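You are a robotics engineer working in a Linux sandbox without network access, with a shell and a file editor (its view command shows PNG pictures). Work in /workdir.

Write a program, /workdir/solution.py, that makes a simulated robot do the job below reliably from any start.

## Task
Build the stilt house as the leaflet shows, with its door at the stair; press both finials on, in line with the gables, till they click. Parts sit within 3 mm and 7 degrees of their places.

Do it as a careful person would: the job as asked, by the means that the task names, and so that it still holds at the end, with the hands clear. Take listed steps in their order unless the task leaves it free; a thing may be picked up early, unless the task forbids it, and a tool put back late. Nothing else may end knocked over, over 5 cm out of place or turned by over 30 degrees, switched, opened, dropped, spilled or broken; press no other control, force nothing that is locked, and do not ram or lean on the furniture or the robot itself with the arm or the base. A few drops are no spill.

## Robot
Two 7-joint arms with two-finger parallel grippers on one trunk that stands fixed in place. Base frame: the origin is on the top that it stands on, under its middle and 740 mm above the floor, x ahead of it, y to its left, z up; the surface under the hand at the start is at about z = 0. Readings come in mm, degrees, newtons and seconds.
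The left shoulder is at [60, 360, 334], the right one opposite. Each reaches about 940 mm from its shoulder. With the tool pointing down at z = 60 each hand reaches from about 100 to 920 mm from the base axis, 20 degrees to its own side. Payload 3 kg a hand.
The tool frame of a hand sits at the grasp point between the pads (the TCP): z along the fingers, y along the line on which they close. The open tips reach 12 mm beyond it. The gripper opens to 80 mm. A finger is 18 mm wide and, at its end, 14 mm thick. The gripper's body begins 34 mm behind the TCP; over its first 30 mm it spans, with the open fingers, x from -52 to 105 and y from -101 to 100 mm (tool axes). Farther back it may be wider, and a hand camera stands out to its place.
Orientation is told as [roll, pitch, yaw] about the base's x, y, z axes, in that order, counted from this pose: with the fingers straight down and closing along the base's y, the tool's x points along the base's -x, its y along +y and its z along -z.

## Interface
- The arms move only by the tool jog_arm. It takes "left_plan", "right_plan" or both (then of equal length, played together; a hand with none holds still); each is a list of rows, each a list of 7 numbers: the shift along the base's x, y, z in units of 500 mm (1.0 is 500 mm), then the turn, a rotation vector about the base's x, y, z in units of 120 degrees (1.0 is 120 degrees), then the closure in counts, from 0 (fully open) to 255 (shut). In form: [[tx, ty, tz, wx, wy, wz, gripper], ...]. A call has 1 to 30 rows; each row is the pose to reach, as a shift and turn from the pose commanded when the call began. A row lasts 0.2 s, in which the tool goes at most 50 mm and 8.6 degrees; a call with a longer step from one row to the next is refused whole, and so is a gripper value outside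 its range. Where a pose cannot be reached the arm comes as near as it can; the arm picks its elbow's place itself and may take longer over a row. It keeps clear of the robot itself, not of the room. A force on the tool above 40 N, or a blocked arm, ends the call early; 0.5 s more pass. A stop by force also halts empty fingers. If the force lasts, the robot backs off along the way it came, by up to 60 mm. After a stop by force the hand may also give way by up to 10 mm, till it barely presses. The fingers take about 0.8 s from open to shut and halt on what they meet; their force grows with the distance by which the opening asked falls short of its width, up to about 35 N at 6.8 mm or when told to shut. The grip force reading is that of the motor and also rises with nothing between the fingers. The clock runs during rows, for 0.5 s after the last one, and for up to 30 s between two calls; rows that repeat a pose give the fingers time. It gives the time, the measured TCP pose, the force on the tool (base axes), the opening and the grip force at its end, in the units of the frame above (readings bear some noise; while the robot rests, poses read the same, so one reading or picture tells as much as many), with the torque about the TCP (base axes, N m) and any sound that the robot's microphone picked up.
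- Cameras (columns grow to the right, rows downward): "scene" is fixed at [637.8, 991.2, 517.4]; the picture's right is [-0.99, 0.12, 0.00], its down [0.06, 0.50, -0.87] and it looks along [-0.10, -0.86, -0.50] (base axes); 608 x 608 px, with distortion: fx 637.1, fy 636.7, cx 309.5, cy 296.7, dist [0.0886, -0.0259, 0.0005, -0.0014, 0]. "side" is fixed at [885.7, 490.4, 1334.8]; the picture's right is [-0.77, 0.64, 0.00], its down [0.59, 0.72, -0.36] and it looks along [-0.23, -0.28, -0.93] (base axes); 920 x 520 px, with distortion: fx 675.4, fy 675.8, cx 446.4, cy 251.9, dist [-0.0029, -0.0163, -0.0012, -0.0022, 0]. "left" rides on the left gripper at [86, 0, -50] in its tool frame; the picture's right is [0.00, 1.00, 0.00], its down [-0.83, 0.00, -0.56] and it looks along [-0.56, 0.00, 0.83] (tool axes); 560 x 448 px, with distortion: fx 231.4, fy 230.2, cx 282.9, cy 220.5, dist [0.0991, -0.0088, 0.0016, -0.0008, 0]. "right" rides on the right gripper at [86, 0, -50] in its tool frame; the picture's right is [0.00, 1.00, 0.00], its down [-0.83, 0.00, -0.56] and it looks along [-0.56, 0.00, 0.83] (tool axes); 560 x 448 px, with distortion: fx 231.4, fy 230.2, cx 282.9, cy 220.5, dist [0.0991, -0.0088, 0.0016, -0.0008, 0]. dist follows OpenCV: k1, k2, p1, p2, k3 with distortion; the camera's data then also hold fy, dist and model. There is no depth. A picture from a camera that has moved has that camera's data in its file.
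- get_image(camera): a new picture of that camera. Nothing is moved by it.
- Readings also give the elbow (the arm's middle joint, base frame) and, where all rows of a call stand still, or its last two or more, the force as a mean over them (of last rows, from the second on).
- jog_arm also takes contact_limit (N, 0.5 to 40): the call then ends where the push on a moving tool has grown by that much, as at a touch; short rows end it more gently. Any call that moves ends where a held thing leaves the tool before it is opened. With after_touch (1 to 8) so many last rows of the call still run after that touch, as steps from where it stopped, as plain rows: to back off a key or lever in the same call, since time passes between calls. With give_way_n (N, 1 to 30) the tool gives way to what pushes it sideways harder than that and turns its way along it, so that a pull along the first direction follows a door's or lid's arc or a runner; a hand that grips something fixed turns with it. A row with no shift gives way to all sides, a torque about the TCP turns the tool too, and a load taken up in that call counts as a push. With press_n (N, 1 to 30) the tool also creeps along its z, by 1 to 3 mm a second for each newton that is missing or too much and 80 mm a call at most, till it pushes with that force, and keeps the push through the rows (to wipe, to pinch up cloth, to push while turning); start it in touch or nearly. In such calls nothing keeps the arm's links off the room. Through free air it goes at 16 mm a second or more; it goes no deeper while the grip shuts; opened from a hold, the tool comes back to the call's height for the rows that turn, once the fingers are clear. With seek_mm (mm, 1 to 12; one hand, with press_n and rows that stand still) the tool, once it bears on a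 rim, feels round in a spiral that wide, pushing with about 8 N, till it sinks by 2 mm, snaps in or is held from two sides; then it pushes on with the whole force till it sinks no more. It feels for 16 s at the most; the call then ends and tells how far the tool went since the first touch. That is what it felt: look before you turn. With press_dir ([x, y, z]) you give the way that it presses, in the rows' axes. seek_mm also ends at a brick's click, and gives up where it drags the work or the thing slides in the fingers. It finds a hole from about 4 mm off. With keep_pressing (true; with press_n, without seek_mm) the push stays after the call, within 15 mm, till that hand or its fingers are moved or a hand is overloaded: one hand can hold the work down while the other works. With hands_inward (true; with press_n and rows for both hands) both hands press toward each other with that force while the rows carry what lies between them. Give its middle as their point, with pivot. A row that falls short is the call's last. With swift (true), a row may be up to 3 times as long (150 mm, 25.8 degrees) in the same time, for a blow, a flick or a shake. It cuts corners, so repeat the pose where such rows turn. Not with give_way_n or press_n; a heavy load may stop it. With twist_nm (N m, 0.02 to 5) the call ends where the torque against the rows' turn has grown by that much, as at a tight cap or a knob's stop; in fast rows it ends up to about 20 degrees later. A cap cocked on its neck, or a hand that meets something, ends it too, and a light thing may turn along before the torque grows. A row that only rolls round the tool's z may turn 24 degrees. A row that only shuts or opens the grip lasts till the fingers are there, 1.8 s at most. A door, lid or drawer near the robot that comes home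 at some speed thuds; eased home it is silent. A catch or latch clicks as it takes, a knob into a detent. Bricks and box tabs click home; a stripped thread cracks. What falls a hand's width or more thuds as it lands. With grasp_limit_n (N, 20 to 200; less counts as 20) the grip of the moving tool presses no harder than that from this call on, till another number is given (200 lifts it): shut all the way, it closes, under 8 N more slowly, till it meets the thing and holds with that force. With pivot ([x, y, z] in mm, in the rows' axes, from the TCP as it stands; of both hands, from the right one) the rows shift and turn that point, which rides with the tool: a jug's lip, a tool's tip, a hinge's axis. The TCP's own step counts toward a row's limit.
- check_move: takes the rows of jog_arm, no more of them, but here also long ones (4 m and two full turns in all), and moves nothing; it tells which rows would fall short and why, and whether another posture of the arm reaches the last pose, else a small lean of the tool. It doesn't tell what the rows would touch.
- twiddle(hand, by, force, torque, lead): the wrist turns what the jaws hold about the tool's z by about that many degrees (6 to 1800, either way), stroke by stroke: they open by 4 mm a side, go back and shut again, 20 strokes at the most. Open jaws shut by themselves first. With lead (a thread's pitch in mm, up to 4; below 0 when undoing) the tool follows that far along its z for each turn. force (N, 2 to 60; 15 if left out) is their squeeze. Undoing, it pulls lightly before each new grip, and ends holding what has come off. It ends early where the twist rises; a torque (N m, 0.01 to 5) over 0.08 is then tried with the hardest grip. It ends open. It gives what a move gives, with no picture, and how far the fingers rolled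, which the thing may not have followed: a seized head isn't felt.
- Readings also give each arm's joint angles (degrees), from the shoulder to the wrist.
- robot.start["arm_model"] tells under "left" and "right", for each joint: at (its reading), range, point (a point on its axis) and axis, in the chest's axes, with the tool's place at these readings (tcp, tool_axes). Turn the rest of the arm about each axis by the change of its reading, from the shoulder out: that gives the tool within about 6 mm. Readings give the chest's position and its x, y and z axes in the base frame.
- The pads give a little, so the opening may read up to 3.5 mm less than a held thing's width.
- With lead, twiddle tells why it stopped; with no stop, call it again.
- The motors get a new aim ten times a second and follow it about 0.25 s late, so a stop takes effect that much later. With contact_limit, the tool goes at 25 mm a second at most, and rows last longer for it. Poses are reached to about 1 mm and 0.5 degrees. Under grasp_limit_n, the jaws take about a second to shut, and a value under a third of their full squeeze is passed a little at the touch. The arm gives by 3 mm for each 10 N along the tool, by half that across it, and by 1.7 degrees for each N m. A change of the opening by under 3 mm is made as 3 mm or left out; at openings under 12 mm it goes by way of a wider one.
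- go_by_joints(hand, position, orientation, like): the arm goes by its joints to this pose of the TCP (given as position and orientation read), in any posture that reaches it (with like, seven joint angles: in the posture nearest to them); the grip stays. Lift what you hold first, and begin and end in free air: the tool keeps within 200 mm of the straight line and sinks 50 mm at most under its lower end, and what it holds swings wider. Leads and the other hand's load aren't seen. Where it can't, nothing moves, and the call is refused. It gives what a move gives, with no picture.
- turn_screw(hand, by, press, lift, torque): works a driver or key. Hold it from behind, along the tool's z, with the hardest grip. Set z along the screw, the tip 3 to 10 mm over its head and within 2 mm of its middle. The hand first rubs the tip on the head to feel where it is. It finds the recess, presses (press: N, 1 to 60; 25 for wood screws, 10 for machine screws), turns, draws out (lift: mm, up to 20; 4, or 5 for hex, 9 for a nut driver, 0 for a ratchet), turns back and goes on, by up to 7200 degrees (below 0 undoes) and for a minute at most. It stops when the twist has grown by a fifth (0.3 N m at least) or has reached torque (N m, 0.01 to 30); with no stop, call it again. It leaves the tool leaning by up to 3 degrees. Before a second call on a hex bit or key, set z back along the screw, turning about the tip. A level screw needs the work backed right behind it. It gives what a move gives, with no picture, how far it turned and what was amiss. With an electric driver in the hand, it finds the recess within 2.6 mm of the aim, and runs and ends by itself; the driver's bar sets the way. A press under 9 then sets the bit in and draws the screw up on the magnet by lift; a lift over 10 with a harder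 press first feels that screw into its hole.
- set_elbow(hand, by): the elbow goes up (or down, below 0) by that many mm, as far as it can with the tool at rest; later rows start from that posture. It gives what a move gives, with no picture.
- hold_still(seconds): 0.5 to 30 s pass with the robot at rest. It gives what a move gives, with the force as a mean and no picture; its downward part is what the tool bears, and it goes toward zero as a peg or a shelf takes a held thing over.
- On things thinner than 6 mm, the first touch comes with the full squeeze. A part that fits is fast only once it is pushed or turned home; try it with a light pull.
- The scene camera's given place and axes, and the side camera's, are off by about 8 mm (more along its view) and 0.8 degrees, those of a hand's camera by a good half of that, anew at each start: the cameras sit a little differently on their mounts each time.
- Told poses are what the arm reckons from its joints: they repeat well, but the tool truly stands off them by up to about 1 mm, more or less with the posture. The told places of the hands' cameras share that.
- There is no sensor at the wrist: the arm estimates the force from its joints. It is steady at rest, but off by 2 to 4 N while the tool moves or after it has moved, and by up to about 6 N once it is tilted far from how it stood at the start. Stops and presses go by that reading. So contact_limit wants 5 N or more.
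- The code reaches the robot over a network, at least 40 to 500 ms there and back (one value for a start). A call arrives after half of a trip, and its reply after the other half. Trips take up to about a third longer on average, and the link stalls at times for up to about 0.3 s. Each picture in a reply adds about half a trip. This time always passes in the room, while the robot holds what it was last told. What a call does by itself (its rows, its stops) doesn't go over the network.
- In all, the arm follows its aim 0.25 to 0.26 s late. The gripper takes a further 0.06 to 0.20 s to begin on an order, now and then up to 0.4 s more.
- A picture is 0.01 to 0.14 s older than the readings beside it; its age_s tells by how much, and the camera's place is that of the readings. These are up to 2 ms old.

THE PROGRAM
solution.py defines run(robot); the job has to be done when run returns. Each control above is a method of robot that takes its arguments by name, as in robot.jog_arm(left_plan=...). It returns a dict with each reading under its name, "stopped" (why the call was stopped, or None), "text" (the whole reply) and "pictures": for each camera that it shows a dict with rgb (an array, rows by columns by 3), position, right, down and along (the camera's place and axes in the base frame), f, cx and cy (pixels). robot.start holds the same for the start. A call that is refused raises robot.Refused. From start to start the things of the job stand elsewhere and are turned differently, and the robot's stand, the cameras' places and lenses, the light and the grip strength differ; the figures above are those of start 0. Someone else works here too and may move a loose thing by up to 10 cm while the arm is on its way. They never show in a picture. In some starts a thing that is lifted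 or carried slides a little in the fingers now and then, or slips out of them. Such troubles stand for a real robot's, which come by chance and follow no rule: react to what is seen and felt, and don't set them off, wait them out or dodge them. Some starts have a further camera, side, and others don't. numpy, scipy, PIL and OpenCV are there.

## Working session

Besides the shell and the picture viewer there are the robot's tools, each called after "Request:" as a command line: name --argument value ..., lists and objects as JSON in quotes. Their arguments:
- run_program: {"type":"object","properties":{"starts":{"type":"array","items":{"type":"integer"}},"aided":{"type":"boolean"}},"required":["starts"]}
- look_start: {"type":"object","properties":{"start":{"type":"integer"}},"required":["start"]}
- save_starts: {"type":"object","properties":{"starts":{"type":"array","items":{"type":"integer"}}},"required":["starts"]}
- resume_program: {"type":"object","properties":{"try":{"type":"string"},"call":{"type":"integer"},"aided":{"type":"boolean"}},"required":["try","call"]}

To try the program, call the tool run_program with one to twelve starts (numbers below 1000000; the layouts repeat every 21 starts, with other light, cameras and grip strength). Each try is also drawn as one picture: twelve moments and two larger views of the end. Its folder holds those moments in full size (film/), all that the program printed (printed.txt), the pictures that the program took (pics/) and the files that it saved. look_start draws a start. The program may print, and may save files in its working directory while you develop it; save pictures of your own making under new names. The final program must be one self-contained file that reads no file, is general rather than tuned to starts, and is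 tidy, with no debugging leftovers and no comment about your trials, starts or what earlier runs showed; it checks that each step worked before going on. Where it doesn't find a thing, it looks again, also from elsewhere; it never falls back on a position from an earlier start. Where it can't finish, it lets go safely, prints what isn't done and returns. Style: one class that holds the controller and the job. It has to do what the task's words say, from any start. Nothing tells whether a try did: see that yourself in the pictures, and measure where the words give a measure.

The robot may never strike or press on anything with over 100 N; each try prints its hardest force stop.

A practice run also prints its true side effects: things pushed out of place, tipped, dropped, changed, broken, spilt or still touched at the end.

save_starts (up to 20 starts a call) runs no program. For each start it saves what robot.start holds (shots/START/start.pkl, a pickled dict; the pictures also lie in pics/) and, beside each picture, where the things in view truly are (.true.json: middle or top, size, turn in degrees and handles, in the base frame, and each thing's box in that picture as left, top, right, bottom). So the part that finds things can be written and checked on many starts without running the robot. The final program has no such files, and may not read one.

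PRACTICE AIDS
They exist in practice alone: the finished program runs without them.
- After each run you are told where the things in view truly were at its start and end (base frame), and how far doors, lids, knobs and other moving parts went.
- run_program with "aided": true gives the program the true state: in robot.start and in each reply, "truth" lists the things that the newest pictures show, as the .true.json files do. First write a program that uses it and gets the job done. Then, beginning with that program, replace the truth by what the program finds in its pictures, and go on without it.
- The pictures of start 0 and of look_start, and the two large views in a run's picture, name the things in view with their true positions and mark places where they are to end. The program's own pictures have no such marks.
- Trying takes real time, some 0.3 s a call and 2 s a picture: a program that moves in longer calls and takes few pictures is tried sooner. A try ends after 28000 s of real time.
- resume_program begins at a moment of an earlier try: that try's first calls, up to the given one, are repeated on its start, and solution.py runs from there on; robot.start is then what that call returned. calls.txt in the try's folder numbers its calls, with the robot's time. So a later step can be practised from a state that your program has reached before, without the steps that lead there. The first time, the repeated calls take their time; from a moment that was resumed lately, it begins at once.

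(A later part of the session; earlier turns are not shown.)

```bash
cd /workdir
grep -n "" runs/027_start118/log.txt | tail -60 | cut -c1-220; cat dev/rp.py
```

```text
25: lower 10.6 F [-0.5  0.3  1.3] off [-0.7  0.3 10.6]
26:  rub 2 10.6 -> -0.2
27: [102] seat m0.62 [-0.1  0.3 -0. ] [ 0.1 -0.1 -1.1]
28:== stilt 3 @call 102 t=181
29: plan right c24 w12 lean 0/0 open 32/28
30: [109] confirm m0.80 [ 1.1 -0.1 -0.1] [-0.   0.   4.8]
31: [119] load m0.74/0.67 s2 [-0.7  1.  -0.7] [-0.1 -0.7  0. ] base [ 0. -0. -0.] [-0. -0.  0.] vis [142, 55]
32: [122] load m0.69/0.66 s1 [ 0.5 -0.   0.1] [-0.1  0.3 -0. ] base [-0.1  0.  -0. ] [-0.  0. -0.] vis [151, 59]
33: lower 0.1 F [-0.6 -0.4  4.3] off [-0.   0.5  0.1]
34: [128] seat m0.67 [0.1 0.2 0.1] [ 0.2 -0.1  0.2]
35:== floor 4 @call 128 t=223
36: plan left c3 w6 lean 0/0 open 26/22
37: [134] confirm m0.82 [0.4 1.1 1.1] [-0.1  0.  -0. ]
38: [143] load m0.70/0.66 s1 [ 0.2  0.9 -0.2] [-0.1 -0.   0.1] base [ 0.1  0.5 -0.1] [0.1 0.  0.1] vis [360, 358]
39: [146] load m0.71/0.69 s1 [0.1 0.1 0.1] [0.  0.1 0. ] base [ 0.1  0.  -0. ] [0.1 0.  0. ] vis [362, 361]
40: lower 0.3 F [-1.7 -1.3  3.9] off [0.3 0.2 0.3]
41: [152] seat m0.66 [0.2 0.  0.3] [-0.1  0.1  0.1]
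42:== window wall 5 @call 152 t=258
43: plan right c33 w5 lean 10/10 open 25/21
44: [157] confirm m0.54 [-0.3 -1.4 -0. ] [ 0.   0.  -0.1]
45: [166] load m0.51/0.66 s1 [-0.8  0.9 -0.3] [-0.4 -0.1  0.3] base [-0.  -0.2 -0.1] [-0.   0.  -0.1] vis [89, 439]
46: [169] load m0.52/0.63 s1 [ 0.1 -0.4  0.2] [ 0.5  0.2 -0.2] base [ 0.  0. -0.] [-0.  -0.1 -0. ] vis [90, 402]
47: lower 0.2 F [-0.6  1.8  3.9] off [0.8 0.2 0.1]
48: [175] seat m0.65 [-0.1  0.8  0. ] [0.1 0.2 0. ]
49:== door wall 6 @call 175 t=294
50: plan right c27 w5 lean 0/0 open 25/21
51: [180] confirm m0.45 [-0.6 -1.1  0.1] [ 0. -0. -0.]
52: [187] load m0.61/0.63 s1 [ 0.8 -0.6 -0.1] [1.  0.1 0.4] base [0.1 0.1 0.1] [ 0. -0.  0.] vis [84, 481]
53: [190] load m0.58/0.60 s1 [-0.3  1.  -0.1] [-0.9 -0.2 -0.2] base [ 0.   0.1 -0. ] [0.  0.1 0. ] vis [85, 438]
54: lower 0.4 F [ 0.4 -1.1  1.8] off [0.3 0.5 0.4]
55: [196] seat m0.58 [-0.3  1.4 -0.1] [-0.   0.2  0.1]
56:== gable 7 @call 196 t=325
57: plan right c7 w5 lean 0/0 open 25/21
58: [201] confirm m0.52 [ 0.  -0.2  0.1] [-0.  -0.  -0.1]
59: [208] load m0.66/0.68 s1 [ 0.4  0.5 -0.8] [-0.5 -0.3  0.3] base [-0.1  0.2 -0.1] [-0.1  0.  -0. ] vis [114, 265]
60: [211] load m0.61/0.61 s1 [ 0.1 -0.4  0.4] [0.2 0.4 0.1] base [-0.   0.1 -0. ] [-0. -0.  0.] vis [113, 223]
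61: lower 0.0 F [0.2 1.3 2. ] off [-0.2 -0.1  0. ]
62: [217] seat m0.60 [ 0.   0.2 -0. ] [-0.2 -0.4  0.6]
63:== gable 8 @call 217 t=356
64: plan left c19 w5 lean 0/0 open 25/21
65: [224] confirm m0.47 [0.8 0.9 0. ] [-0.   0.   0.3]
66: [233] load m0.63/0.64 s2 [ 0.4 -0.1 -0.7] [ 0.3 -0.8  0.4] base [ 0.1  0.5 -0.3] [ 0.1 -0.   0. ] vis [107, 247]
67: [236] load m0.63/0.64 s12 [  1.3   0.7 -11.1] [-0.4  0.5 -0.5] base [-0.  -0.2  0.2] [ 0.1 -0.  -0. ] vis [98, 198]
68:Trying again: the gable has slid too far in the fingers.
69:== gable 8 @call 237 t=399
70:Trying again: there is no room for the gable.
71:== gable 8 @call 237 t=399
72:Trying again: there is no room for the gable.
73:== gable 8 @call 237 t=399
74:Trying again: there is no room for the gable.
75:== gable 8 @call 237 t=399
76:Trying again: there is no room for the gable.
77:== gable 8 @call 237 t=399
78:Trying again: there is no room for the gable.
79:== gable 8 @call 237 t=399
80:Trying again: there is no room for the gable.
81:== gable 8 @call 237 t=399
82:Not done, since there is no room for the gable. Not in place: gable, jar, stair, roof, finial, finial.
83:END clock 414 cpu 72 real 694 calls 240
84:MISHAPS [('gable', 8)] OPEN ['gable', 'jar', 'stair', 'roof', 'finial', 'finial']
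"""offline access to recorded tries"""
from off import *
def records(run):
    run=glob.glob(f'/workdir/runs/{run}*')[0] if not run.startswith('/') else run
    f=open(run+'/replay.pkl','rb'); R=[]; SN=[]
    while True:
        try: r=pickle.load(f)
        except Exception: break
        (SN if r[0]=='snap' else R).append(r)
    return run,R,SN
def decode(rep):
    rep=dict(rep); rep['pictures']={k:dict(p,rgb=cv2.imdecode(p['rgb'],1)) for k,p in rep['pictures'].items()}; return rep
def from_state(st,start):
    b=B(NS(start=start))
    b.things=[NS(**dict(t,shape=b.shapes[t['kind']])) for t in st['things']]; b.board=([t for t in b.things if t.kind=='board']+[None])[0]
    for h,a in b.arms.items():
        vars(a).update(st['arms'][h])
        if isinstance(a.load,int): a.load=b.things[a.load]
    return b
def views_between(b,R,lo,hi):
    V={}
    for n in range(lo,hi+1):
        name,kw,rep=R[n]
        if name=='get_image': V[n]=b.make_view(b.arms[kw['camera']],decode(rep)['pictures'][kw['camera']])
        elif 'left_position' in rep: b.note_readings(rep)
    return V
def snap(R,sn):
    """sn: a snap record -> builder, views, subject things"""
    _,tag,st=sn; b=from_state(st,st.get('start') or START(R)); V=[]
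    for d in st['views']:
        pic=decode(R[d['call']][2])['pictures'][d['arm']]
        V.append(NS(**dict(d,arm=b.arms[d['arm']],maps=None,focus=np.array([pic['f'],pic['fy']]),centre=np.array([pic['cx'],pic['cy']]),image=cv2.GaussianBlur(pic['rgb'].astype(np.float32),(0,0),0.5))))
    return b,V,[b.things[i] if isinstance(i,int) else NS(**dict(i,shape=b.shapes[i['kind']])) for i in st['subjects']]
def START(R):
    return R[0][2] if 'arm_model' in R[0][2] else pickle.load(open('/workdir/shots/0/start.pkl','rb'))
def from_cp(path):
    st=pickle.load(open(path,'rb')); start=dict(st['start']); b=from_state(st,start); b.robot.Refused=KeyError
    b.table=st['table']; b.missing=[NS(**dict(t,shape=b.shapes[t['kind']])) for t in st.get('missing',[])]
    pics=pickle.load(open('/workdir/shots/0/start.pkl','rb'))['pictures']
    for h,a in b.arms.items():
        keep=dict(vars(a)); a.sightings=[]; a.told=a.tool=b.pose(START0[h+'_position'])@b.TOOL_DOWN; v=b.make_view(a,pics[h]); vars(a).update(keep); a.view=v
        if not hasattr(a,'vain'): a.vain=[]
    b.seats=b.make_seats()
    for t in b.things:
        if isinstance(t.seat,int): t.seat=b.seats[t.seat]
    b.make_seats=lambda:b.seats
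    return b
START0=pickle.load(open('/workdir/shots/0/start.pkl','rb'))
```

View /workdir/runs/027_start118/film.png

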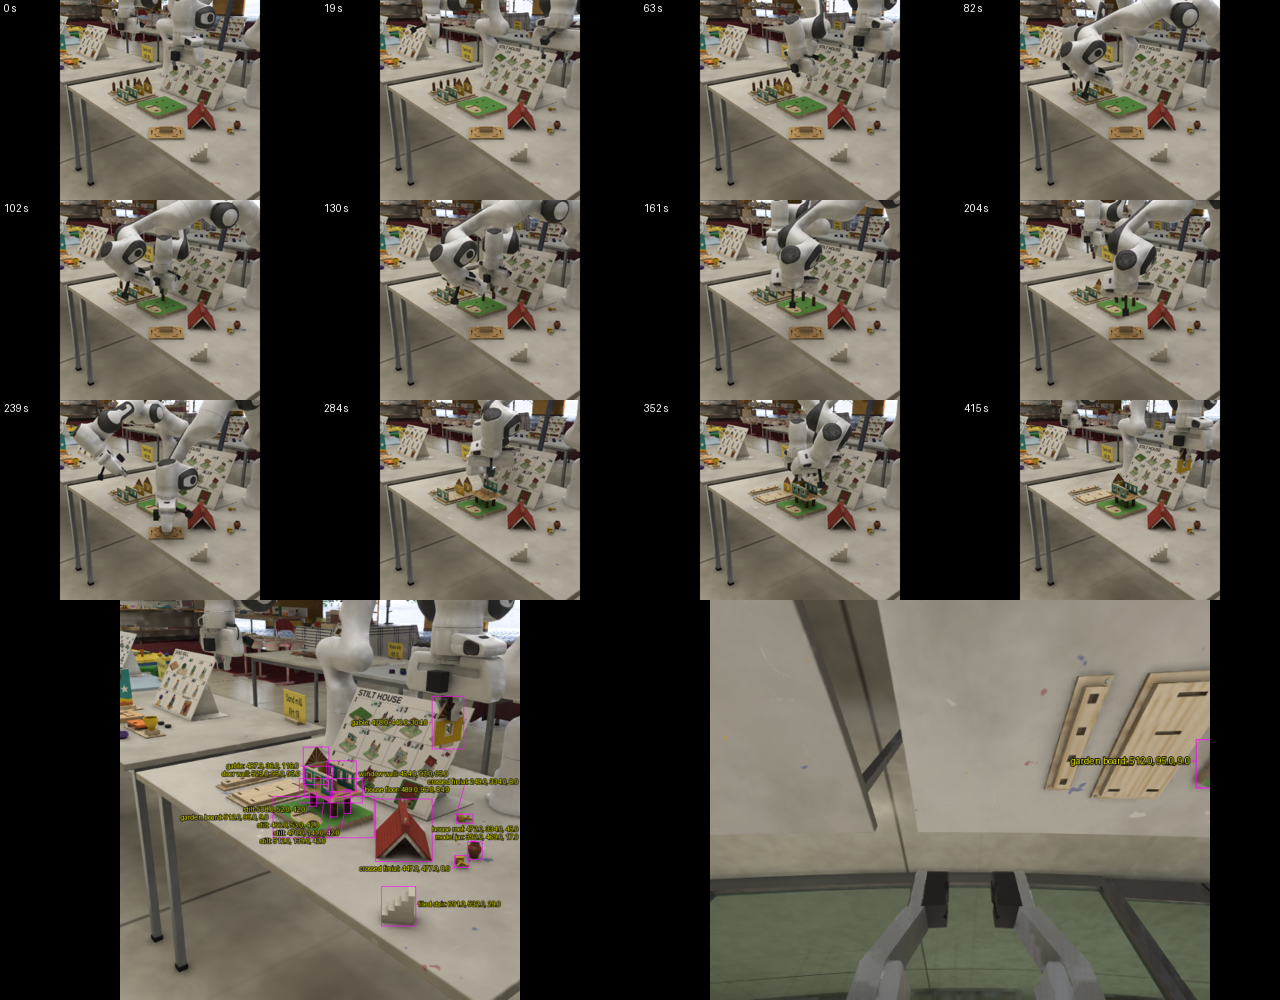

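```bash
cd /workdir; ls runs/027_start118/; cat src/p7_room.py
```

```text
calls.txt
cp_102.pkl
cp_128.pkl
cp_152.pkl
cp_175.pkl
cp_196.pkl
cp_217.pkl
cp_237.pkl
cp_240.pkl
cp_34.pkl
cp_59.pkl
cp_79.pkl
film
film.png
log.txt
pics
printed.txt
replay.pkl
solution.py
    # ------------------------------------------------------------------ keeping clear

    def standing(self, *left_out):
        """The things that no hand holds; a missing one is taken to be where it was last."""
        return self.without(self.things + self.missing,
                            [*left_out, *(arm.load for arm in self.arms.values())])

    @staticmethod
    def box_distances(boxes, points):
        """The distance of each column of points from the nearest of some boxes."""
        outside = np.maximum(boxes[:, 0, :, None] - points, points - boxes[:, 1, :, None])
        return np.sqrt((np.maximum(outside, 0) ** 2).sum(axis=1).min(axis=0))

    def box_gap(self, boxes, pose, things, most=25.0):
        """How far boxes in a pose's frame are from some things."""
        inverse = inv(pose)
        for thing in things:
            seen, doubt = inverse @ thing.pose, 3 if thing.kind == "leaflet" else 0
            middle = self.carry(seen, thing.shape.middle)
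            reach = abs(seen[:3, :3]) @ thing.shape.half + most + doubt
            near = ((boxes[:, 0] < middle + reach) & (boxes[:, 1] > middle - reach)).all(axis=1)
            if most > 0 and near.any():
                points = np.float32(seen[:3, :3]) @ thing.shape.cloud + np.float32(seen[:3, 3:])
                most = min(most, self.box_distances(np.float32(boxes[near]), points).min() - doubt)
        return most

    @staticmethod
    def least(boxes, pose, axis):
        """The least coordinate along one of the base's axes of boxes in a pose's frame."""
        row = pose[..., axis, :3]
        reach = row @ boxes.sum(axis=1).T - abs(row) @ (boxes[:, 1] - boxes[:, 0]).T
        return reach.min(axis=-1) / 2 + pose[..., axis, 3]

    def hand_gap(self, tool, opening, things, most=25.0):
        """How far a hand is from things, from the shoulders' columns and from what lies behind.

        The very tips of the fingers do not count: they may come down on what a flat part lies on.
        """
        boxes, feet = self.hand_boxes(opening), self.feet
        columns = self.box_distances(boxes, self.carry(inv(tool), feet[:, :3]).T) - feet[:, 3]
        boxes[:2, 1, 2] -= 2
        if self.least(boxes[:2], tool, 2) < 2:
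            return 0
        gap = min(self.least(boxes[2:], tool, 2), self.least(boxes, tool, 0), columns.min())
        return self.box_gap(boxes, tool, things, min(gap, most))

    def load_gap(self, shape, pose, things):
        """How far a carried part is from things and the table, less the way that it may slide."""
        box, slide = np.array([[shape.middle - shape.half, shape.middle + shape.half]]), min(0.4 * shape.radius, 20)
        return min(self.carry(pose, shape.corners)[:, 2].min(), self.box_gap(box, pose, things, 25 + slide)) - slide

    def link_gap(self, arm, things):
        """How far an arm's links are from the table and from things."""
        balls = self.link_balls(arm)
        gap = (balls[:, 2] - balls[:, 3]).min()
        for thing in things:
            reach = norm(balls[:, :3] - self.middle(thing), axis=1) - thing.shape.radius
            near = balls[reach - balls[:, 3] < 25]
            if len(near):
                points = self.carry(thing.pose, thing.shape.cloud.T[::3])
                gap = min(gap, (cdist(near[:, :3], points) - near[:, 3:]).min() - 5)
        return gap

    def gap_between(self, arm, other):
        first, second = self.arm_balls(arm), self.arm_balls(other)
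        return (cdist(first[:, :3], second[:, :3]) - first[:, 3:] - second[:, 3]).min()

    def gap_to_things(self, arm, things):
        """How far an arm with its hand and load is from things."""
        gaps = [self.hand_gap(arm.tool, arm.opening, things), self.link_gap(arm, things)]
        if arm.load:
            gaps.append(self.load_gap(arm.load.shape, arm.tool @ arm.grasp, things))
        return min(gaps)

    def gap(self, arm):
        """How far an arm with its hand and load is from all else."""
        return min(self.gap_to_things(arm, self.standing()), self.gap_between(arm, self.other(arm)))

    @staticmethod
    def leeway(arm, joints):
        """How far the joint nearest to a limit is from it."""
        return abs(arm.limits - joints[:, None]).min()

    def stance(self, arm, tool, **changes):
        """An arm as it would stand with its tool at a pose, or None if it does not reach it."""
        shift, turn = self.difference(arm.tool, tool)
        near = arm.load and norm(shift) < 120 and norm(turn) < 20
        joints = self.solve(arm, tool, arm.joints, 15) if near else self.posture_for(arm, tool)
        if joints is None or self.leeway(arm, joints) < (2.5 if near else 5):
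            return None
        if not near and (abs(arm.limits[6] - joints[6]).min() < 14 or abs(joints[2]) > 40 or abs(joints[4]) > 120):
            return None
        return self.changed(arm, tool=tool, joints=joints, **changes)

    def following(self, arm, poses):
        """An arm as it would stand at each of these poses in turn, as far as it gets."""
        joints, least = arm.joints, min(2.3, self.leeway(arm, arm.joints))
        for pose in poses:
            joints = self.solve(arm, pose, joints)
            if joints is None or self.leeway(arm, joints) < least:
                return
            yield self.changed(arm, tool=pose, joints=joints)

    def follow(self, arm, poses):
        """An arm's stances at all these poses, or None if it falls short."""
        stances = list(self.following(arm, poses))
        return stances if len(stances) == len(poses) else None

    def porches(self, stance):
        """Poses by way of which a tool may come or go: straight above, or upright and well out."""
        tool, shoulder = stance.tool, stance.points[0, :2]
        out = tool[:2, 3] - shoulder
        place = (*(shoulder + self.unit(out) * np.clip(norm(out), 400, 600)), tool[2, 3])
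        upright = self.pose(place, (0, 0, self.twist(self.TOOL_DOWN, tool))) @ self.TOOL_DOWN
        for height in (170, 240, 310, 390):
            above, beside = (self.raised(pose, max(0, height - pose[2, 3])) for pose in (tool, upright))
            yield from ([above], [above, beside], [beside])

    def clear_run(self, start, poses, gap):
        """An arm's stances at these poses for as long as it stays clear by a measure."""
        slack = gap(start) - 1
        return list(itertools.takewhile(
            lambda each: gap(each) > min(self.TRAVEL_GAP - 3, slack + 0.2 * norm((each.tool - start.tool)[:2])),
            self.following(start, poses)))

    def leg(self, start, corners, gap):
        """Stances a row apart on a clear way through corners, resting at each; or None."""
        stances = [start]
        for corner in corners:
            last = stances[-1]
            if not np.allclose(last.tool, corner, atol=0.01):
                poses = self.arc(last, last.tool, corner, self.twist(last.tool, corner))
                way = self.clear_run(last, poses, gap)
                if len(way) < len(poses):
                    return None
                stances += way + way[-1:]
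        return stances

    def may_swing(self, stance, joints):
        """Whether an arm has room to change into another posture with its tool where it is."""
        count = int(abs(joints - stance.joints).max() / 8) + 2
        for passing in np.linspace(stance.joints, joints, count):
            tool = self.chain(stance, passing)[0]
            if (norm((tool - stance.tool)[:, 3]) > 120 or
                    self.gap(self.changed(stance, tool=tool, joints=passing)) < self.TRAVEL_GAP + 6):
                return False
        return stance.tool[2, 3] > 160 and all(norm((stance.tool - vain)[:, 3]) > 80 for vain in stance.vain[-4:])

    def crossing(self, leaving, coming):
        """The legs that join a way out to a way in, which is given from its end; or None.

        The arm's posture drifts as it goes. So the way between is followed from both its ends,
        and where they meet the arm changes from the one posture into the other.
        """
        here, there = leaving[-1], coming[-1]
        twist = self.twist(here.tool, there.tool)
        for turn in (twist, twist - 360 * np.sign(twist)):
            poses = [here.tool] + self.arc(here, here.tool, there.tool, turn)
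            ahead = self.clear_run(here, poses, self.gap)
            behind = self.clear_run(there, poses[::-1], self.gap)
            shared = range(len(poses) - len(behind), len(ahead))
            for k in sorted({shared[n * (len(shared) - 1) // 2] for n in range(3) if shared}):
                first = leaving + ahead[:k + 1]
                second = behind[:len(poses) - k][::-1] + coming[::-1]
                drift = abs(first[-1].joints - second[0].joints).max()
                if drift < min(14, self.leeway(there, coming[0].joints) - 2) and self.keeps_to(first[-1], second):
                    return [first + second[1:]]
                if drift < 150 and self.keeps_to(second[0], second) and self.may_swing(first[-1], second[0].joints):
                    return [first, second]
        return None

    def keeps_to(self, start, stances):
        """Whether an arm that follows the tool of these stances ends in about the last one's posture."""
        way = self.follow(start, [stance.tool for stance in stances])
        return way is not None and abs(way[-1].joints - stances[-1].joints).max() < 14

    def route(self, arm, goal):
        """A clear way to a stance, as legs of stances with a change of posture between; or None."""
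        ends = (arm, self.changed(arm, tool=goal.tool, joints=goal.joints))
        if self.gap(ends[1]) < 8:
            return None
        porches = [[[]] + list(self.porches(end)) for end in ends]
        way = functools.cache(lambda end, k: self.leg(ends[end], porches[end][k], self.gap))
        pairs = itertools.product(*(range(len(each)) for each in porches))
        pairs = sorted(pairs, key=lambda pair: max(pair) + 2 * abs(pair[0] - pair[1]))
        usable = ((way(0, out), way(1, back)) for out, back in pairs if way(0, out) and way(1, back))
        return next(filter(None, itertools.starmap(self.crossing, itertools.islice(usable, 25))), None)

    def try_travel(self, arm, goal):
        """Takes an arm to a stance if there is a clear way. Tells whether it got there."""
        legs = goal and self.route(arm, goal)
        return bool(legs) and all(
            (leg is legs[0] or self.change_posture(arm, leg[0].joints))
            and self.jog(arm, self.without_rest(arm, [each.tool for each in leg])) for leg in legs)

    @staticmethod
    def without_rest(arm, poses):
        """Poses without those at their start where the tool already is."""
        return list(itertools.dropwhile(lambda pose: np.allclose(pose, arm.tool, atol=0.01), poses))

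    def park(self, arm):
        """Takes an arm up and out to its own side."""
        side = np.sign(arm.points[0, 1])
        return any(self.try_travel(arm, self.stance(arm, self.pose((x, side * y, 320)) @ self.TOOL_DOWN))
                   for x, y in ((480, 440), (420, 540), (560, 380)))

    def travel(self, arm, goal):
        """Takes an arm to a stance, after sending the other arm aside if need be."""
        for aside in (None, self.other(arm), arm, self.other(arm)):
            if aside:
                self.park(aside)
            if self.try_travel(arm, goal):
                return
        arm.vain.append(goal.tool)
        raise RuntimeError(f"the {arm.name} hand finds no way")
```

```bash
cd /workdir; cat src/p0_head.py | sed -n 1,70p; grep -n "pinches" -A3 src/p2_shapes.py | head -90
```

```text
"""Builds the stilt house with two arms and their hand cameras.

Every part is known by its shape. Its place is found by laying that shape over the pictures;
grips and ways are then chosen so that hands and arms stay clear of all that stands about.
Lengths are in mm, angles in degrees, and a pose is a 4 x 4 matrix in the base frame.
"""
import contextlib
import functools
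import heapq
import itertools
from types import SimpleNamespace as Record

import cv2
import numpy as np
from numpy.linalg import inv, norm
from scipy.ndimage import maximum_filter, uniform_filter
from scipy.spatial import ConvexHull
from scipy.spatial.distance import cdist
from scipy.spatial.transform import Rotation


class StiltHouseBuilder:
    """The controller of both arms, and the job that it does."""

    HANDS = ("left", "right")
    TOOL_DOWN = np.diag([-1.0, 1.0, -1.0, 1.0])
    CAMERA_PLACE = np.array([86.0, 0.0, -50.0])
    # The ranges of hue and of saturation, and the most brightness, where the table counts as white.
    TINTS = {"any": (0, 0, 1, 0, 0), "grey": (-60, 300, 0, 0.16, 2), "pale": (28, 65, 0.12, 0.33, 2),
             "green": (80, 135, 0.2, 1, 2), "teal": (140, 195, 0.2, 1, 2), "red": (-12, 12, 0.4, 1, 2),
             "clay": (8, 31, 0.28, 0.9, 2), "brown": (10, 62, 0.27, 0.8, 0.66),
             "tan": (30, 39.5, 0.3, 0.55, 2), "yellow": (38, 52, 0.36, 1, 2)}
    COLOURS = list(TINTS)
    DEPTH_GRID = 4
    RACKS = {"wall rack": ("window wall", "door wall", "gable", "gable"), "stilt rack": ("stilt",) * 4}
    FIXTURES = (*RACKS, "leaflet")
    # Whence each hand looks over its side: the point aimed at, distance, heading and dip.
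    OUTLOOKS = {"right": [((500, -170, 0), 400, 10, 72), ((520, -170, 0), 400, 90, 65),
                          ((490, -130, 0), 420, 160, 58)],
                "left": [((580, 430, 0), 400, 0, 75), ((600, 450, 0), 400, -70, 80),
                         ((520, 200, 0), 420, -90, 70), ((320, 430, 0), 420, -170, 62),
                         ((330, 130, 50), 420, -160, 60)]}
    CUBE_EDGES = np.array([np.roll((share, a, b), k) for a in (0, 1) for b in (0, 1)
                           for k in range(3) for share in np.linspace(0, 1, 30)])
    # How far aside of its aim, along the pads, a part is set in at each try.
    NUDGES = (0, 0, 1.5, -1.5)
    LEAST_MERIT = 0.35
    PASSING_SLACK = 12
    SHALLOW = (9.6, 10.4, 11.2, 12)
    FAIR_COST = 150
    TRAVEL_GAP = 14.0
    FULL_OPENING = 80.0
    ROW_SHIFT, ROW_TURN = 45.0, 8.0

    def __init__(self, robot):
        self.robot = robot
        self.random = np.random.default_rng(0)
        self.shapes = self.make_shapes()
        self.arms = {hand: self.make_arm(hand) for hand in self.HANDS}
        self.feet = self.foot_balls()
        self.things, self.missing, self.seats = [], [], []
        self.board = self.table = None
        self.clicked = False
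        self.note_readings(robot.start)

117:                               colour="brown", symmetry=4, pinches=[
118-                                   ((0, 0, z), axis, 12, (0, 7, 11, 15)) for z in (50, 40, 25, 10)
119-                                   for axis in np.eye(3)[:2]]
120-                               + [((0, 0, 35.5), (0, 0, 1), 71, (7, 10))])
--
132:            pinches=[((x, 0, 24), (0, 1, 0), 6, (0, 5)) for x in (0, -15, 15)])
133-
134-    def windows(self, places):
135-        return [self.rectangle(x, 28, *size) for x in places for size in ((22.5, 26.6), (16, 20))]
--
158:                               pinches=[((x, 0, z), (0, 1, 0), 5, (0,)) for x, z in by_faces]
159-                               + [((x, 0, z), (0, 0, 1), width, self.SHALLOW) for x, z, width in by_edges])
160-
161-    def gable_shape(self):
--
173:                               pinches=[((x, 0, z), (0, 1, 0), 5, (0,))
174-                                        for x, z in ((0, 70), (0, 78), (0, 87), (-28, 45), (28, 45), (0, 4))]
175-                               + [((0, 0, -11.5), (1, 0, 0), 36, self.SHALLOW)])
176-
--
183:                               pinches=[((0, 0, 20), (x, y, 0), 29, (0, 5))
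184-                                        for x, y in self.oval(0, 0, 1, 24)[:12]]
185-                               + [((0, 0, 16.5), (0, 0, 1), 33, (3,))])
186-
--
192:                               colour="grey", pinches=[((0, y, z), (1, 0, 0), 32, (0, 6))
193-                                                       for y, z in ((8, 36), (0, 28), (16, 46))]
194-                               + [((0, 0, 10), (0, 1, 0), 54, (10, 16)), ((0, 21.6, 28.5), (0, 0, 1), 57, (0, 10))])
195-
--
207:                               pinches=[((x, 0, 76), (0, 1, 0), 16, (0, 4)) for x in (0, -20, 20)]
208-                               + [((x, 48 * side, 10), (0, 0.766 * side, 0.643), 4, (0,))
209-                                  for x in (0, -60, 60) for side in (-1, 1)])
210-
--
222:                               symmetry=2, pinches=[((0, 0, z), axis, 16, (3, 6, 9, 12))
223-                                                    for z in (9, 11) for axis in np.eye(3)[:2]]
224-                               + [((0, 0, 17.1), (0, 0, 1), 34.3, (6, 9, 12))]
225-                               + [(point * (1, side, 1), axis * (1, side, 1), width, (7, 10), self.FAIR_COST)
```

```bash
cd /workdir; cat dev/off.py; sed -n 95,244p src/p2_shapes.py; grep -n "def hand_boxes" -A22 src/p3_arm.py
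```

```text
"""offline harness"""
import sys,glob,pickle,time,numpy as np,cv2
sys.path.insert(0,'/workdir/dev')
from mos import mosaic
from types import SimpleNamespace as NS
from numpy.linalg import inv,norm
np.set_printoptions(precision=2,suppress=True,linewidth=200)
def build():
    src=''.join(open(f).read() for f in sorted(glob.glob(__import__('os').environ.get('SRC','/workdir/src')+'/p*.py')))
    open('/tmp/sol_off.py','w').write(src)
    g={'__name__':'sol'}; exec(compile(src,'/tmp/sol_off.py','exec'),g); return g['StiltHouseBuilder']
B=build()
KIND={'garden board':'board','house floor':'floor','tiled stair':'stair','model jar':'jar','house roof':'roof','crossed finial':'finial'}
def true_thing(b,t):
    k=KIND.get(t['name'],t['name']); c=np.array(t['centre'],float); T=b.spun(t['yaw'])
    if k=='finial': T=T@b.pose(turn=(0,90,0))
    if k=='leaflet': T=T@b.spun(-90)
    sh=b.shapes[k]; T[:3,3]=c-T[:3,:3]@sh.middle
    if k in('board','floor','stair','jar','roof','leaflet'): T[2,3]=0
    return b.make_thing(k,T)
def setarms(b,l):
    for h,a in b.arms.items():
        for k,v in l['arms'][h].items(): setattr(a,k,v)
        a.tool=b.moved(a.told,a.bias)
def survey(f):
    d=pickle.load(open(f,'rb')); b=B(NS(start=d['start'])); V=[]; th={}
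    for l in d['log']:
        setarms(b,l); v=b.make_view(b.arms[l['hand']],l['pic']); v.tag=l['tag']; V.append(v)
        for t in l['truth']: th[(t['name'],tuple(t['centre']))]=t
    return b,V,[true_thing(b,t) for t in th.values()],list(th.values())
SURV=sorted(glob.glob('/workdir/runs/00[78]*/survey.pkl'))
def draw(b,v,things,scale=1,crop=None,size=300,pad=15,dots=True):
    P=[b.visible_edges(v,t,list(things)+b.without(b.things,things))[1] for t in things]; uv=np.vstack(P+[np.zeros((0,2))])
    if crop is not None and len(crop):
        q=np.vstack([b.project(v,b.carry(inv(b.camera(v))@t.pose,t.shape.corners)) for t in crop]).clip(0,560)
        c=(q.min(0)+q.max(0))/2; s=size/((q.max(0)-q.min(0)).max()+2*pad); M=np.array([[s,0,size/2-s*c[0]],[0,s,size/2-s*c[1]]]); sz=(size,size)
    else: M=np.array([[scale,0,0],[0,scale,0.]]); sz=(int(560*scale),int(448*scale))
    im=cv2.warpAffine(v.image,M,sz,flags=cv2.INTER_CUBIC).clip(0,255); im=(255*(im/255)**0.8).astype(np.uint8)
    if dots:
        for u in uv@M[:,:2].T+M[:,2]:
            x,y=int(round(u[0])),int(round(u[1]))
            if 0<=x<sz[0] and 0<=y<sz[1]: im[y:y+1+(M[0,0]>2),x:x+1+(M[0,0]>2)]=(0,0,255)
    return im
def cal_survey(f):
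    b,V,T,raw=survey(f); e=pickle.load(open('/workdir/dev/eyes.pkl','rb'))[f]
    for h,a in b.arms.items(): a.eye=e[h]
    return b,V,T
def ortho(b,v,T,xr,yr,s=2,grid=20):
    xs=np.arange(xr[0],xr[1],1/s); ys=np.arange(yr[1],yr[0],-1/s); X,Y=np.meshgrid(xs,ys)
    uv=b.project(v,b.carry(inv(b.camera(v))@T,np.stack([X,Y,0*X],-1))).astype(np.float32)
    im=cv2.remap(v.image,uv,None,cv2.INTER_CUBIC).clip(0,255).astype(np.uint8)
    if grid:
        for x in range(int(np.ceil(xr[0]/grid)*grid),xr[1],grid):
            for y in range(int(np.ceil(yr[0]/grid)*grid),yr[1],grid):
                cv2.circle(im,(int((x-xr[0])*s),int((yr[1]-y)*s)),1 if (x%100 or y%100) else 3,(0,0,255) if x and y else (255,0,255),-1)
    return im
def err(b,t,T):
    sym={'stilt':4,'floor':2,'roof':2,'gable':2,'window wall':2,'door wall':2,'finial':2,'jar':36}.get(t.kind,1); best=None
    for o in T:
        if o.kind==t.kind:
            for k in range(sym):
                s,r=b.difference(o.pose@b.spun(360*k/sym),t.pose); s=b.middle(t)-b.middle(o); e=(norm(s)+norm(r),s,r)
                if best is None or e[0]<best[0]: best=e
    return best[1],best[2]
                for outline in outlines for side in (-1, 1)]

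    def board_shape(self):
        holes = [self.rectangle(x, y, 12.4, 12.4) for x in (-44, 44) for y in (2, 44)]
        yard = self.oval(15.3, -60.9, (53.3, 30.5), 48)
        marks = [self.rectangle(0, -53.5, 33, 55), self.oval(47, -62, 10.4, 24)]
        marks += [np.array(pair) for pair in zip(yard, np.roll(yard, -1, axis=0))
                  if abs(pair[0][0] + pair[1][0]) > 36 or pair[0][1] < -60]

        def paint(point, normal):
            if normal[2] < 0.5:
                return "any"
            in_yard = norm((point[:2] - (15.3, -60.9)) / (53.3, 30.5)) < 1
            return "pale" if in_yard else "green"

        return self.make_shape([self.prism(self.rounded(190, 190, 11.6), 0, 18)], paint,
                               self.on_top(holes + marks, 18), step=3, colour="green")

    def stilt_shape(self):
        solids = [self.prism(self.rectangle(0, 0, 11.8, 11.8), 0, 60),
                  self.turned([(3.4, 60), (3.4, 68), (1.7, 71)])]
        return self.make_shape(solids, lambda point, _: "brown" if point[2] < 60.1 else "any",
                               colour="brown", symmetry=4, pinches=[
                                   ((0, 0, z), axis, 12, (0, 7, 11, 15)) for z in (50, 40, 25, 10)
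                                   for axis in np.eye(3)[:2]]
                               + [((0, 0, 35.5), (0, 0, 1), 71, (7, 10))])

    def floor_shape(self):
        signs = list(itertools.product((-1, 1), repeat=2))
        holes = [self.oval(44 * x, 21 * y, 3.7, 12) for x, y in signs]
        holes += [self.rectangle(34 * x, 35.5 * y, 20.4, 5.4) for x, y in signs]
        holes += [self.rectangle(x, 0, 5.4, 36.4) for x in (-59.5, 59.5)]
        solids = [self.prism(self.rounded(142, 96, 3), 0, 8),
                  self.prism(self.rectangle(0, 0, 55.8, 5.8), 8, 36)]
        return self.make_shape(
            solids, lambda point, normal: "tan" if abs(normal[2]) > 0.5 and point[2] < 9 else "any",
            self.on_top(holes, 8) + self.on_top(holes, 0, -1), step=2.5, colour="tan", symmetry=2,
            pinches=[((x, 0, 24), (0, 1, 0), 6, (0, 5)) for x in (0, -15, 15)])

    def windows(self, places):
        return [self.rectangle(x, 28, *size) for x in places for size in ((22.5, 26.6), (16, 20))]

    def wall_shape(self, door):
        places = (-36, 36) if door else (-36, 0, 36)
        outlines = self.windows(places) + [[(-56, 45.6), (56, 45.6)]]
        boards = [self.rectangle(0, 25, 111.8, 50)]
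        if door:
            outlines += [[(x, 0), (x, 42)] for x in (-15.2, 15.2)] + [[(-15, 42), (15, 42)]]
            boards = [self.rectangle(x, 25, 43.9, 50) for x in (-33.95, 33.95)]
            boards.append(self.rectangle(0, 44.5, 24, 11))
        boards += [self.rectangle(x, -4, 20, 8) for x in (-34, 34)]

        def paint(point, normal):
            x, _, z = point
            framed = min(abs(x - place) for place in places) < 12 and abs(z - 28) < 14
            framed |= door and abs(x) < 16
            return "any" if framed or abs(normal[1]) < 0.5 or not 0 < z < 45 else "teal"

        by_faces = [(x, 42) for x in (0, -18, 18, -45, 45)] + [(x, 4) for x in (-45, 45)]
        by_edges = [(-34, 21, 58), (34, 21, 58), (-56, 25, 50), (56, 25, 50),
                    (0, 44.5, 11) if door else (0, 25, 50)]
        return self.make_shape([self.prism(board, -2.5, 2.5, 1) for board in boards], paint,
                               self.on_both_faces(outlines), step=2, colour="teal", symmetry=2,
                               pinches=[((x, 0, z), (0, 1, 0), 5, (0,)) for x, z in by_faces]
                               + [((x, 0, z), (0, 0, 1), width, self.SHALLOW) for x, z, width in by_edges])

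    def gable_shape(self):
        outline = [(-38.9, 0), (38.9, 0), (38.9, 50), (3, 93), (-3, 93), (-38.9, 50)]
        boards = [outline, self.rectangle(0, -4, 36, 8)]
        outlines = self.windows([0]) + [[(-39, 46.8), (39, 46.8)], [(-36, 52), (36, 52)]]

        def paint(point, normal):
            x, _, z = point
            framed = abs(x) < 12 and abs(z - 28) < 14
            return "any" if framed or abs(normal[1]) < 0.5 or not 0 < z < 46 else "yellow"

        return self.make_shape([self.prism(board, -2.5, 2.5, 1) for board in boards], paint,
                               self.on_both_faces(outlines), step=2, colour="yellow", symmetry=2,
                               pinches=[((x, 0, z), (0, 1, 0), 5, (0,))
                                        for x, z in ((0, 70), (0, 78), (0, 87), (-28, 45), (28, 45), (0, 4))]
                               + [((0, 0, -11.5), (1, 0, 0), 36, self.SHALLOW)])

    def jar_shape(self):
        profiles = ([(9.6, 0), (9.6, 5)], [(9.6, 5), (14.5, 16), (14.5, 23.5), (9.1, 30)],
                    [(9.1, 30), (10.6, 33)])
        return self.make_shape([self.turned(profile) for profile in profiles],
                               lambda _, normal: "clay" if abs(normal[2]) < 0.9 else "any",
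                               self.on_top([self.oval(0, 0, 8)], 33), colour="clay", symmetry=24,
                               pinches=[((0, 0, 20), (x, y, 0), 29, (0, 5))
                                        for x, y in self.oval(0, 0, 1, 24)[:12]]
                               + [((0, 0, 16.5), (0, 0, 1), 33, (3,))])

    def stair_shape(self):
        heights = 15 + 10.5 * np.arange(5)
        solids = [self.prism(self.rectangle(0, 10.8 * (k - 2), 32, 10.8), 0, height)
                  for k, height in enumerate(heights)]
        return self.make_shape(solids, lambda _, normal: "grey" if normal[1] > -0.5 else "any",
                               colour="grey", pinches=[((0, y, z), (1, 0, 0), 32, (0, 6))
                                                       for y, z in ((8, 36), (0, 28), (16, 46))]
                               + [((0, 0, 10), (0, 1, 0), 54, (10, 16)), ((0, 21.6, 28.5), (0, 0, 1), 57, (0, 10))])

    def roof_shape(self):
        solids = [self.prism([(-8, 60.8), (8, 60.8), (8, 82), (-8, 82)], -71, 71, 0)]
        for side in (-1, 1):
            slope = [(59.1 * side, 0), (53.9 * side, 0), (0, 64.1), (0, 70.3)]
            solids += [self.prism(slope, -71, 71, 0),
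                       self.turned([(3, 82), (3, 88), (1.8, 90)], 57 * side)]

        def paint(point, normal):
            return "red" if point[2] < 82.1 and normal[2] > -0.1 else "any"

        return self.make_shape(solids, paint, step=2.5, colour="red", symmetry=2,
                               pinches=[((x, 0, 76), (0, 1, 0), 16, (0, 4)) for x in (0, -20, 20)]
                               + [((x, 48 * side, 10), (0, 0.766 * side, 0.643), 4, (0,))
                                  for x in (0, -60, 60) for side in (-1, 1)])

    def finial_shape(self):
        solids = [self.prism(self.rectangle(0, 0, 16, 16), 0, 12)]
        for side in (-1, 1):
            along = np.array([side * np.sin(np.radians(35.5)), np.cos(np.radians(35.5))])
            across = np.array([along[1], -along[0]])
            arm = [(0, 17.6) + along * a + across * b for a in (-8.5, 18.85) for b in (-2.25, 2.25)]
            solids.append(self.prism(arm, -2, 2, 0))
        slanting = [(np.array([0, 1.5, 16.4]), np.array([0, 0.581, 0.814]), 37.8),
                    (np.array([0, 0, 6.0]), np.array([0, 0.927, 0.375]), 19.3)]
        socket = (self.on_plane(self.oval(0, 0, 3.15, 12), 0), np.array([0, 0, -1.0]))
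        return self.make_shape(solids, lambda *_: "yellow", [socket], step=1, colour="yellow",
                               symmetry=2, pinches=[((0, 0, z), axis, 16, (3, 6, 9, 12))
                                                    for z in (9, 11) for axis in np.eye(3)[:2]]
                               + [((0, 0, 17.1), (0, 0, 1), 34.3, (6, 9, 12))]
                               + [(point * (1, side, 1), axis * (1, side, 1), width, (7, 10), self.FAIR_COST)
                                  for point, axis, width in slanting for side in (-1, 1)])

    def leaflet_shape(self):
        solids = [self.prism([(-96, 0), (96, 0), (-55, 264), (-60, 264)], -210, 210, 1)]
        face = self.pose((96, 0, 0), (0, -29.8, 0)) @ self.pose(turn=(69.3, 69.3, 69.3))
        prints = [("red", 127, 56, 24), ("red", -25, 64, 12), ("red", 153, 149, 10),
                  ("green", -150, 228, 16), ("green", -50, 208, 14), ("green", -152, 116, 14),
                  ("green", 50, 206, 12), ("green", 152, 204, 10)]

        def paint(point, normal):
            place = self.carry(inv(face), point)[:2]
            gap, colour = min((norm(place - (x, y)) - size, tint) for tint, x, y, size in prints)
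            facing = normal @ face[:3, 2] > 0.9
            return colour if facing and gap < 0 else "grey" if facing and gap > 40 else "any"

        outlines = [self.rectangle(127, 47.5, 68, 69), self.rectangle(127.5, 56.5, 53, 43)]
        lines = [(self.carry(face, self.on_plane(outline, 0)), face[:3, 2]) for outline in outlines]
        return self.make_shape(solids, paint, lines, step=4, colour="red")

111:    def hand_boxes(opening):
112-        """The hand in its tool frame as boxes by two corners; the first four are the fingers."""
113-        half = opening / 2
114-        return np.array([[(-9.5, half, -10), (9.5, half + 15, 12)],
115-                         [(-9.5, -half - 15, -10), (9.5, -half, 12)],
116-                         [(-11, half, -36), (11, half + 26, -10)],
117-                         [(-11, -half - 26, -36), (11, -half, -10)],
118-                         [(-21, -102, -52), (21, 102, -34)],
119-                         [(-32, -104, -105), (32, 104, -52)],
120-                         [(-53, -18, -88), (-27, 18, -37)],
121-                         [(70, -16, -90), (107, 16, -43)],
122-                         [(30, -8, -100), (75, 8, -65)],
123-                         [(-47, -100, -155), (47, 100, -100)]], float)
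124-
```

```bash
cd /workdir/dev; cat > t1.py <<'E'
from rp import *
np.set_printoptions(precision=1,suppress=True)
b=from_cp('/workdir/runs/027_start118/cp_237.pkl')
arm=b.arms['left']; th=arm.load
print('grasp',inv(arm.grasp)[:3], arm.width, arm.opening)
seat=b.open_seats()[0]
g=b.present_grasp(arm)
for goal in b.goals(seat):
    tool=goal@g.tool
    print('awk',b.awkwardness(arm,tool,95),'room',b.room_at(th,goal,g,(3,5,8),0.5))
    for s in (3,5,8):
        op=g.width+2*s
        print(s,[ (round(b.hand_gap(b.over(tool,h),op,b.standing(th),most=10),1), round(b.box_gap(b.hand_boxes(op),b.over(tool,h),[b.changed(th,pose=goal)],most=2),2)) for h in (0,12,30,60)])
E
python t1.py
```

```text
grasp [[ 1.  -0.   0.  -1.8]
 [-0.  -1.   0.   0.3]
 [ 0.  -0.  -1.  57.8]] 5 5.0
awk 0.0978713989773179 room (inf, None)
3 [(10, np.float32(0.0)), (10, 2), (10, 2), (10, 2)]
5 [(10, np.float32(0.0)), (10, 2), (10, 2), (10, 2)]
8 [(10, np.float32(0.0)), (10, 2), (10, 2), (10, 2)]
awk 3.5830013683943776 room (inf, None)
3 [(10, np.float32(0.0)), (10, 2), (10, 2), (10, 2)]
5 [(10, np.float32(0.0)), (10, 2), (10, 2), (10, 2)]
8 [(10, np.float32(0.0)), (10, 2), (10, 2), (10, 2)]
```

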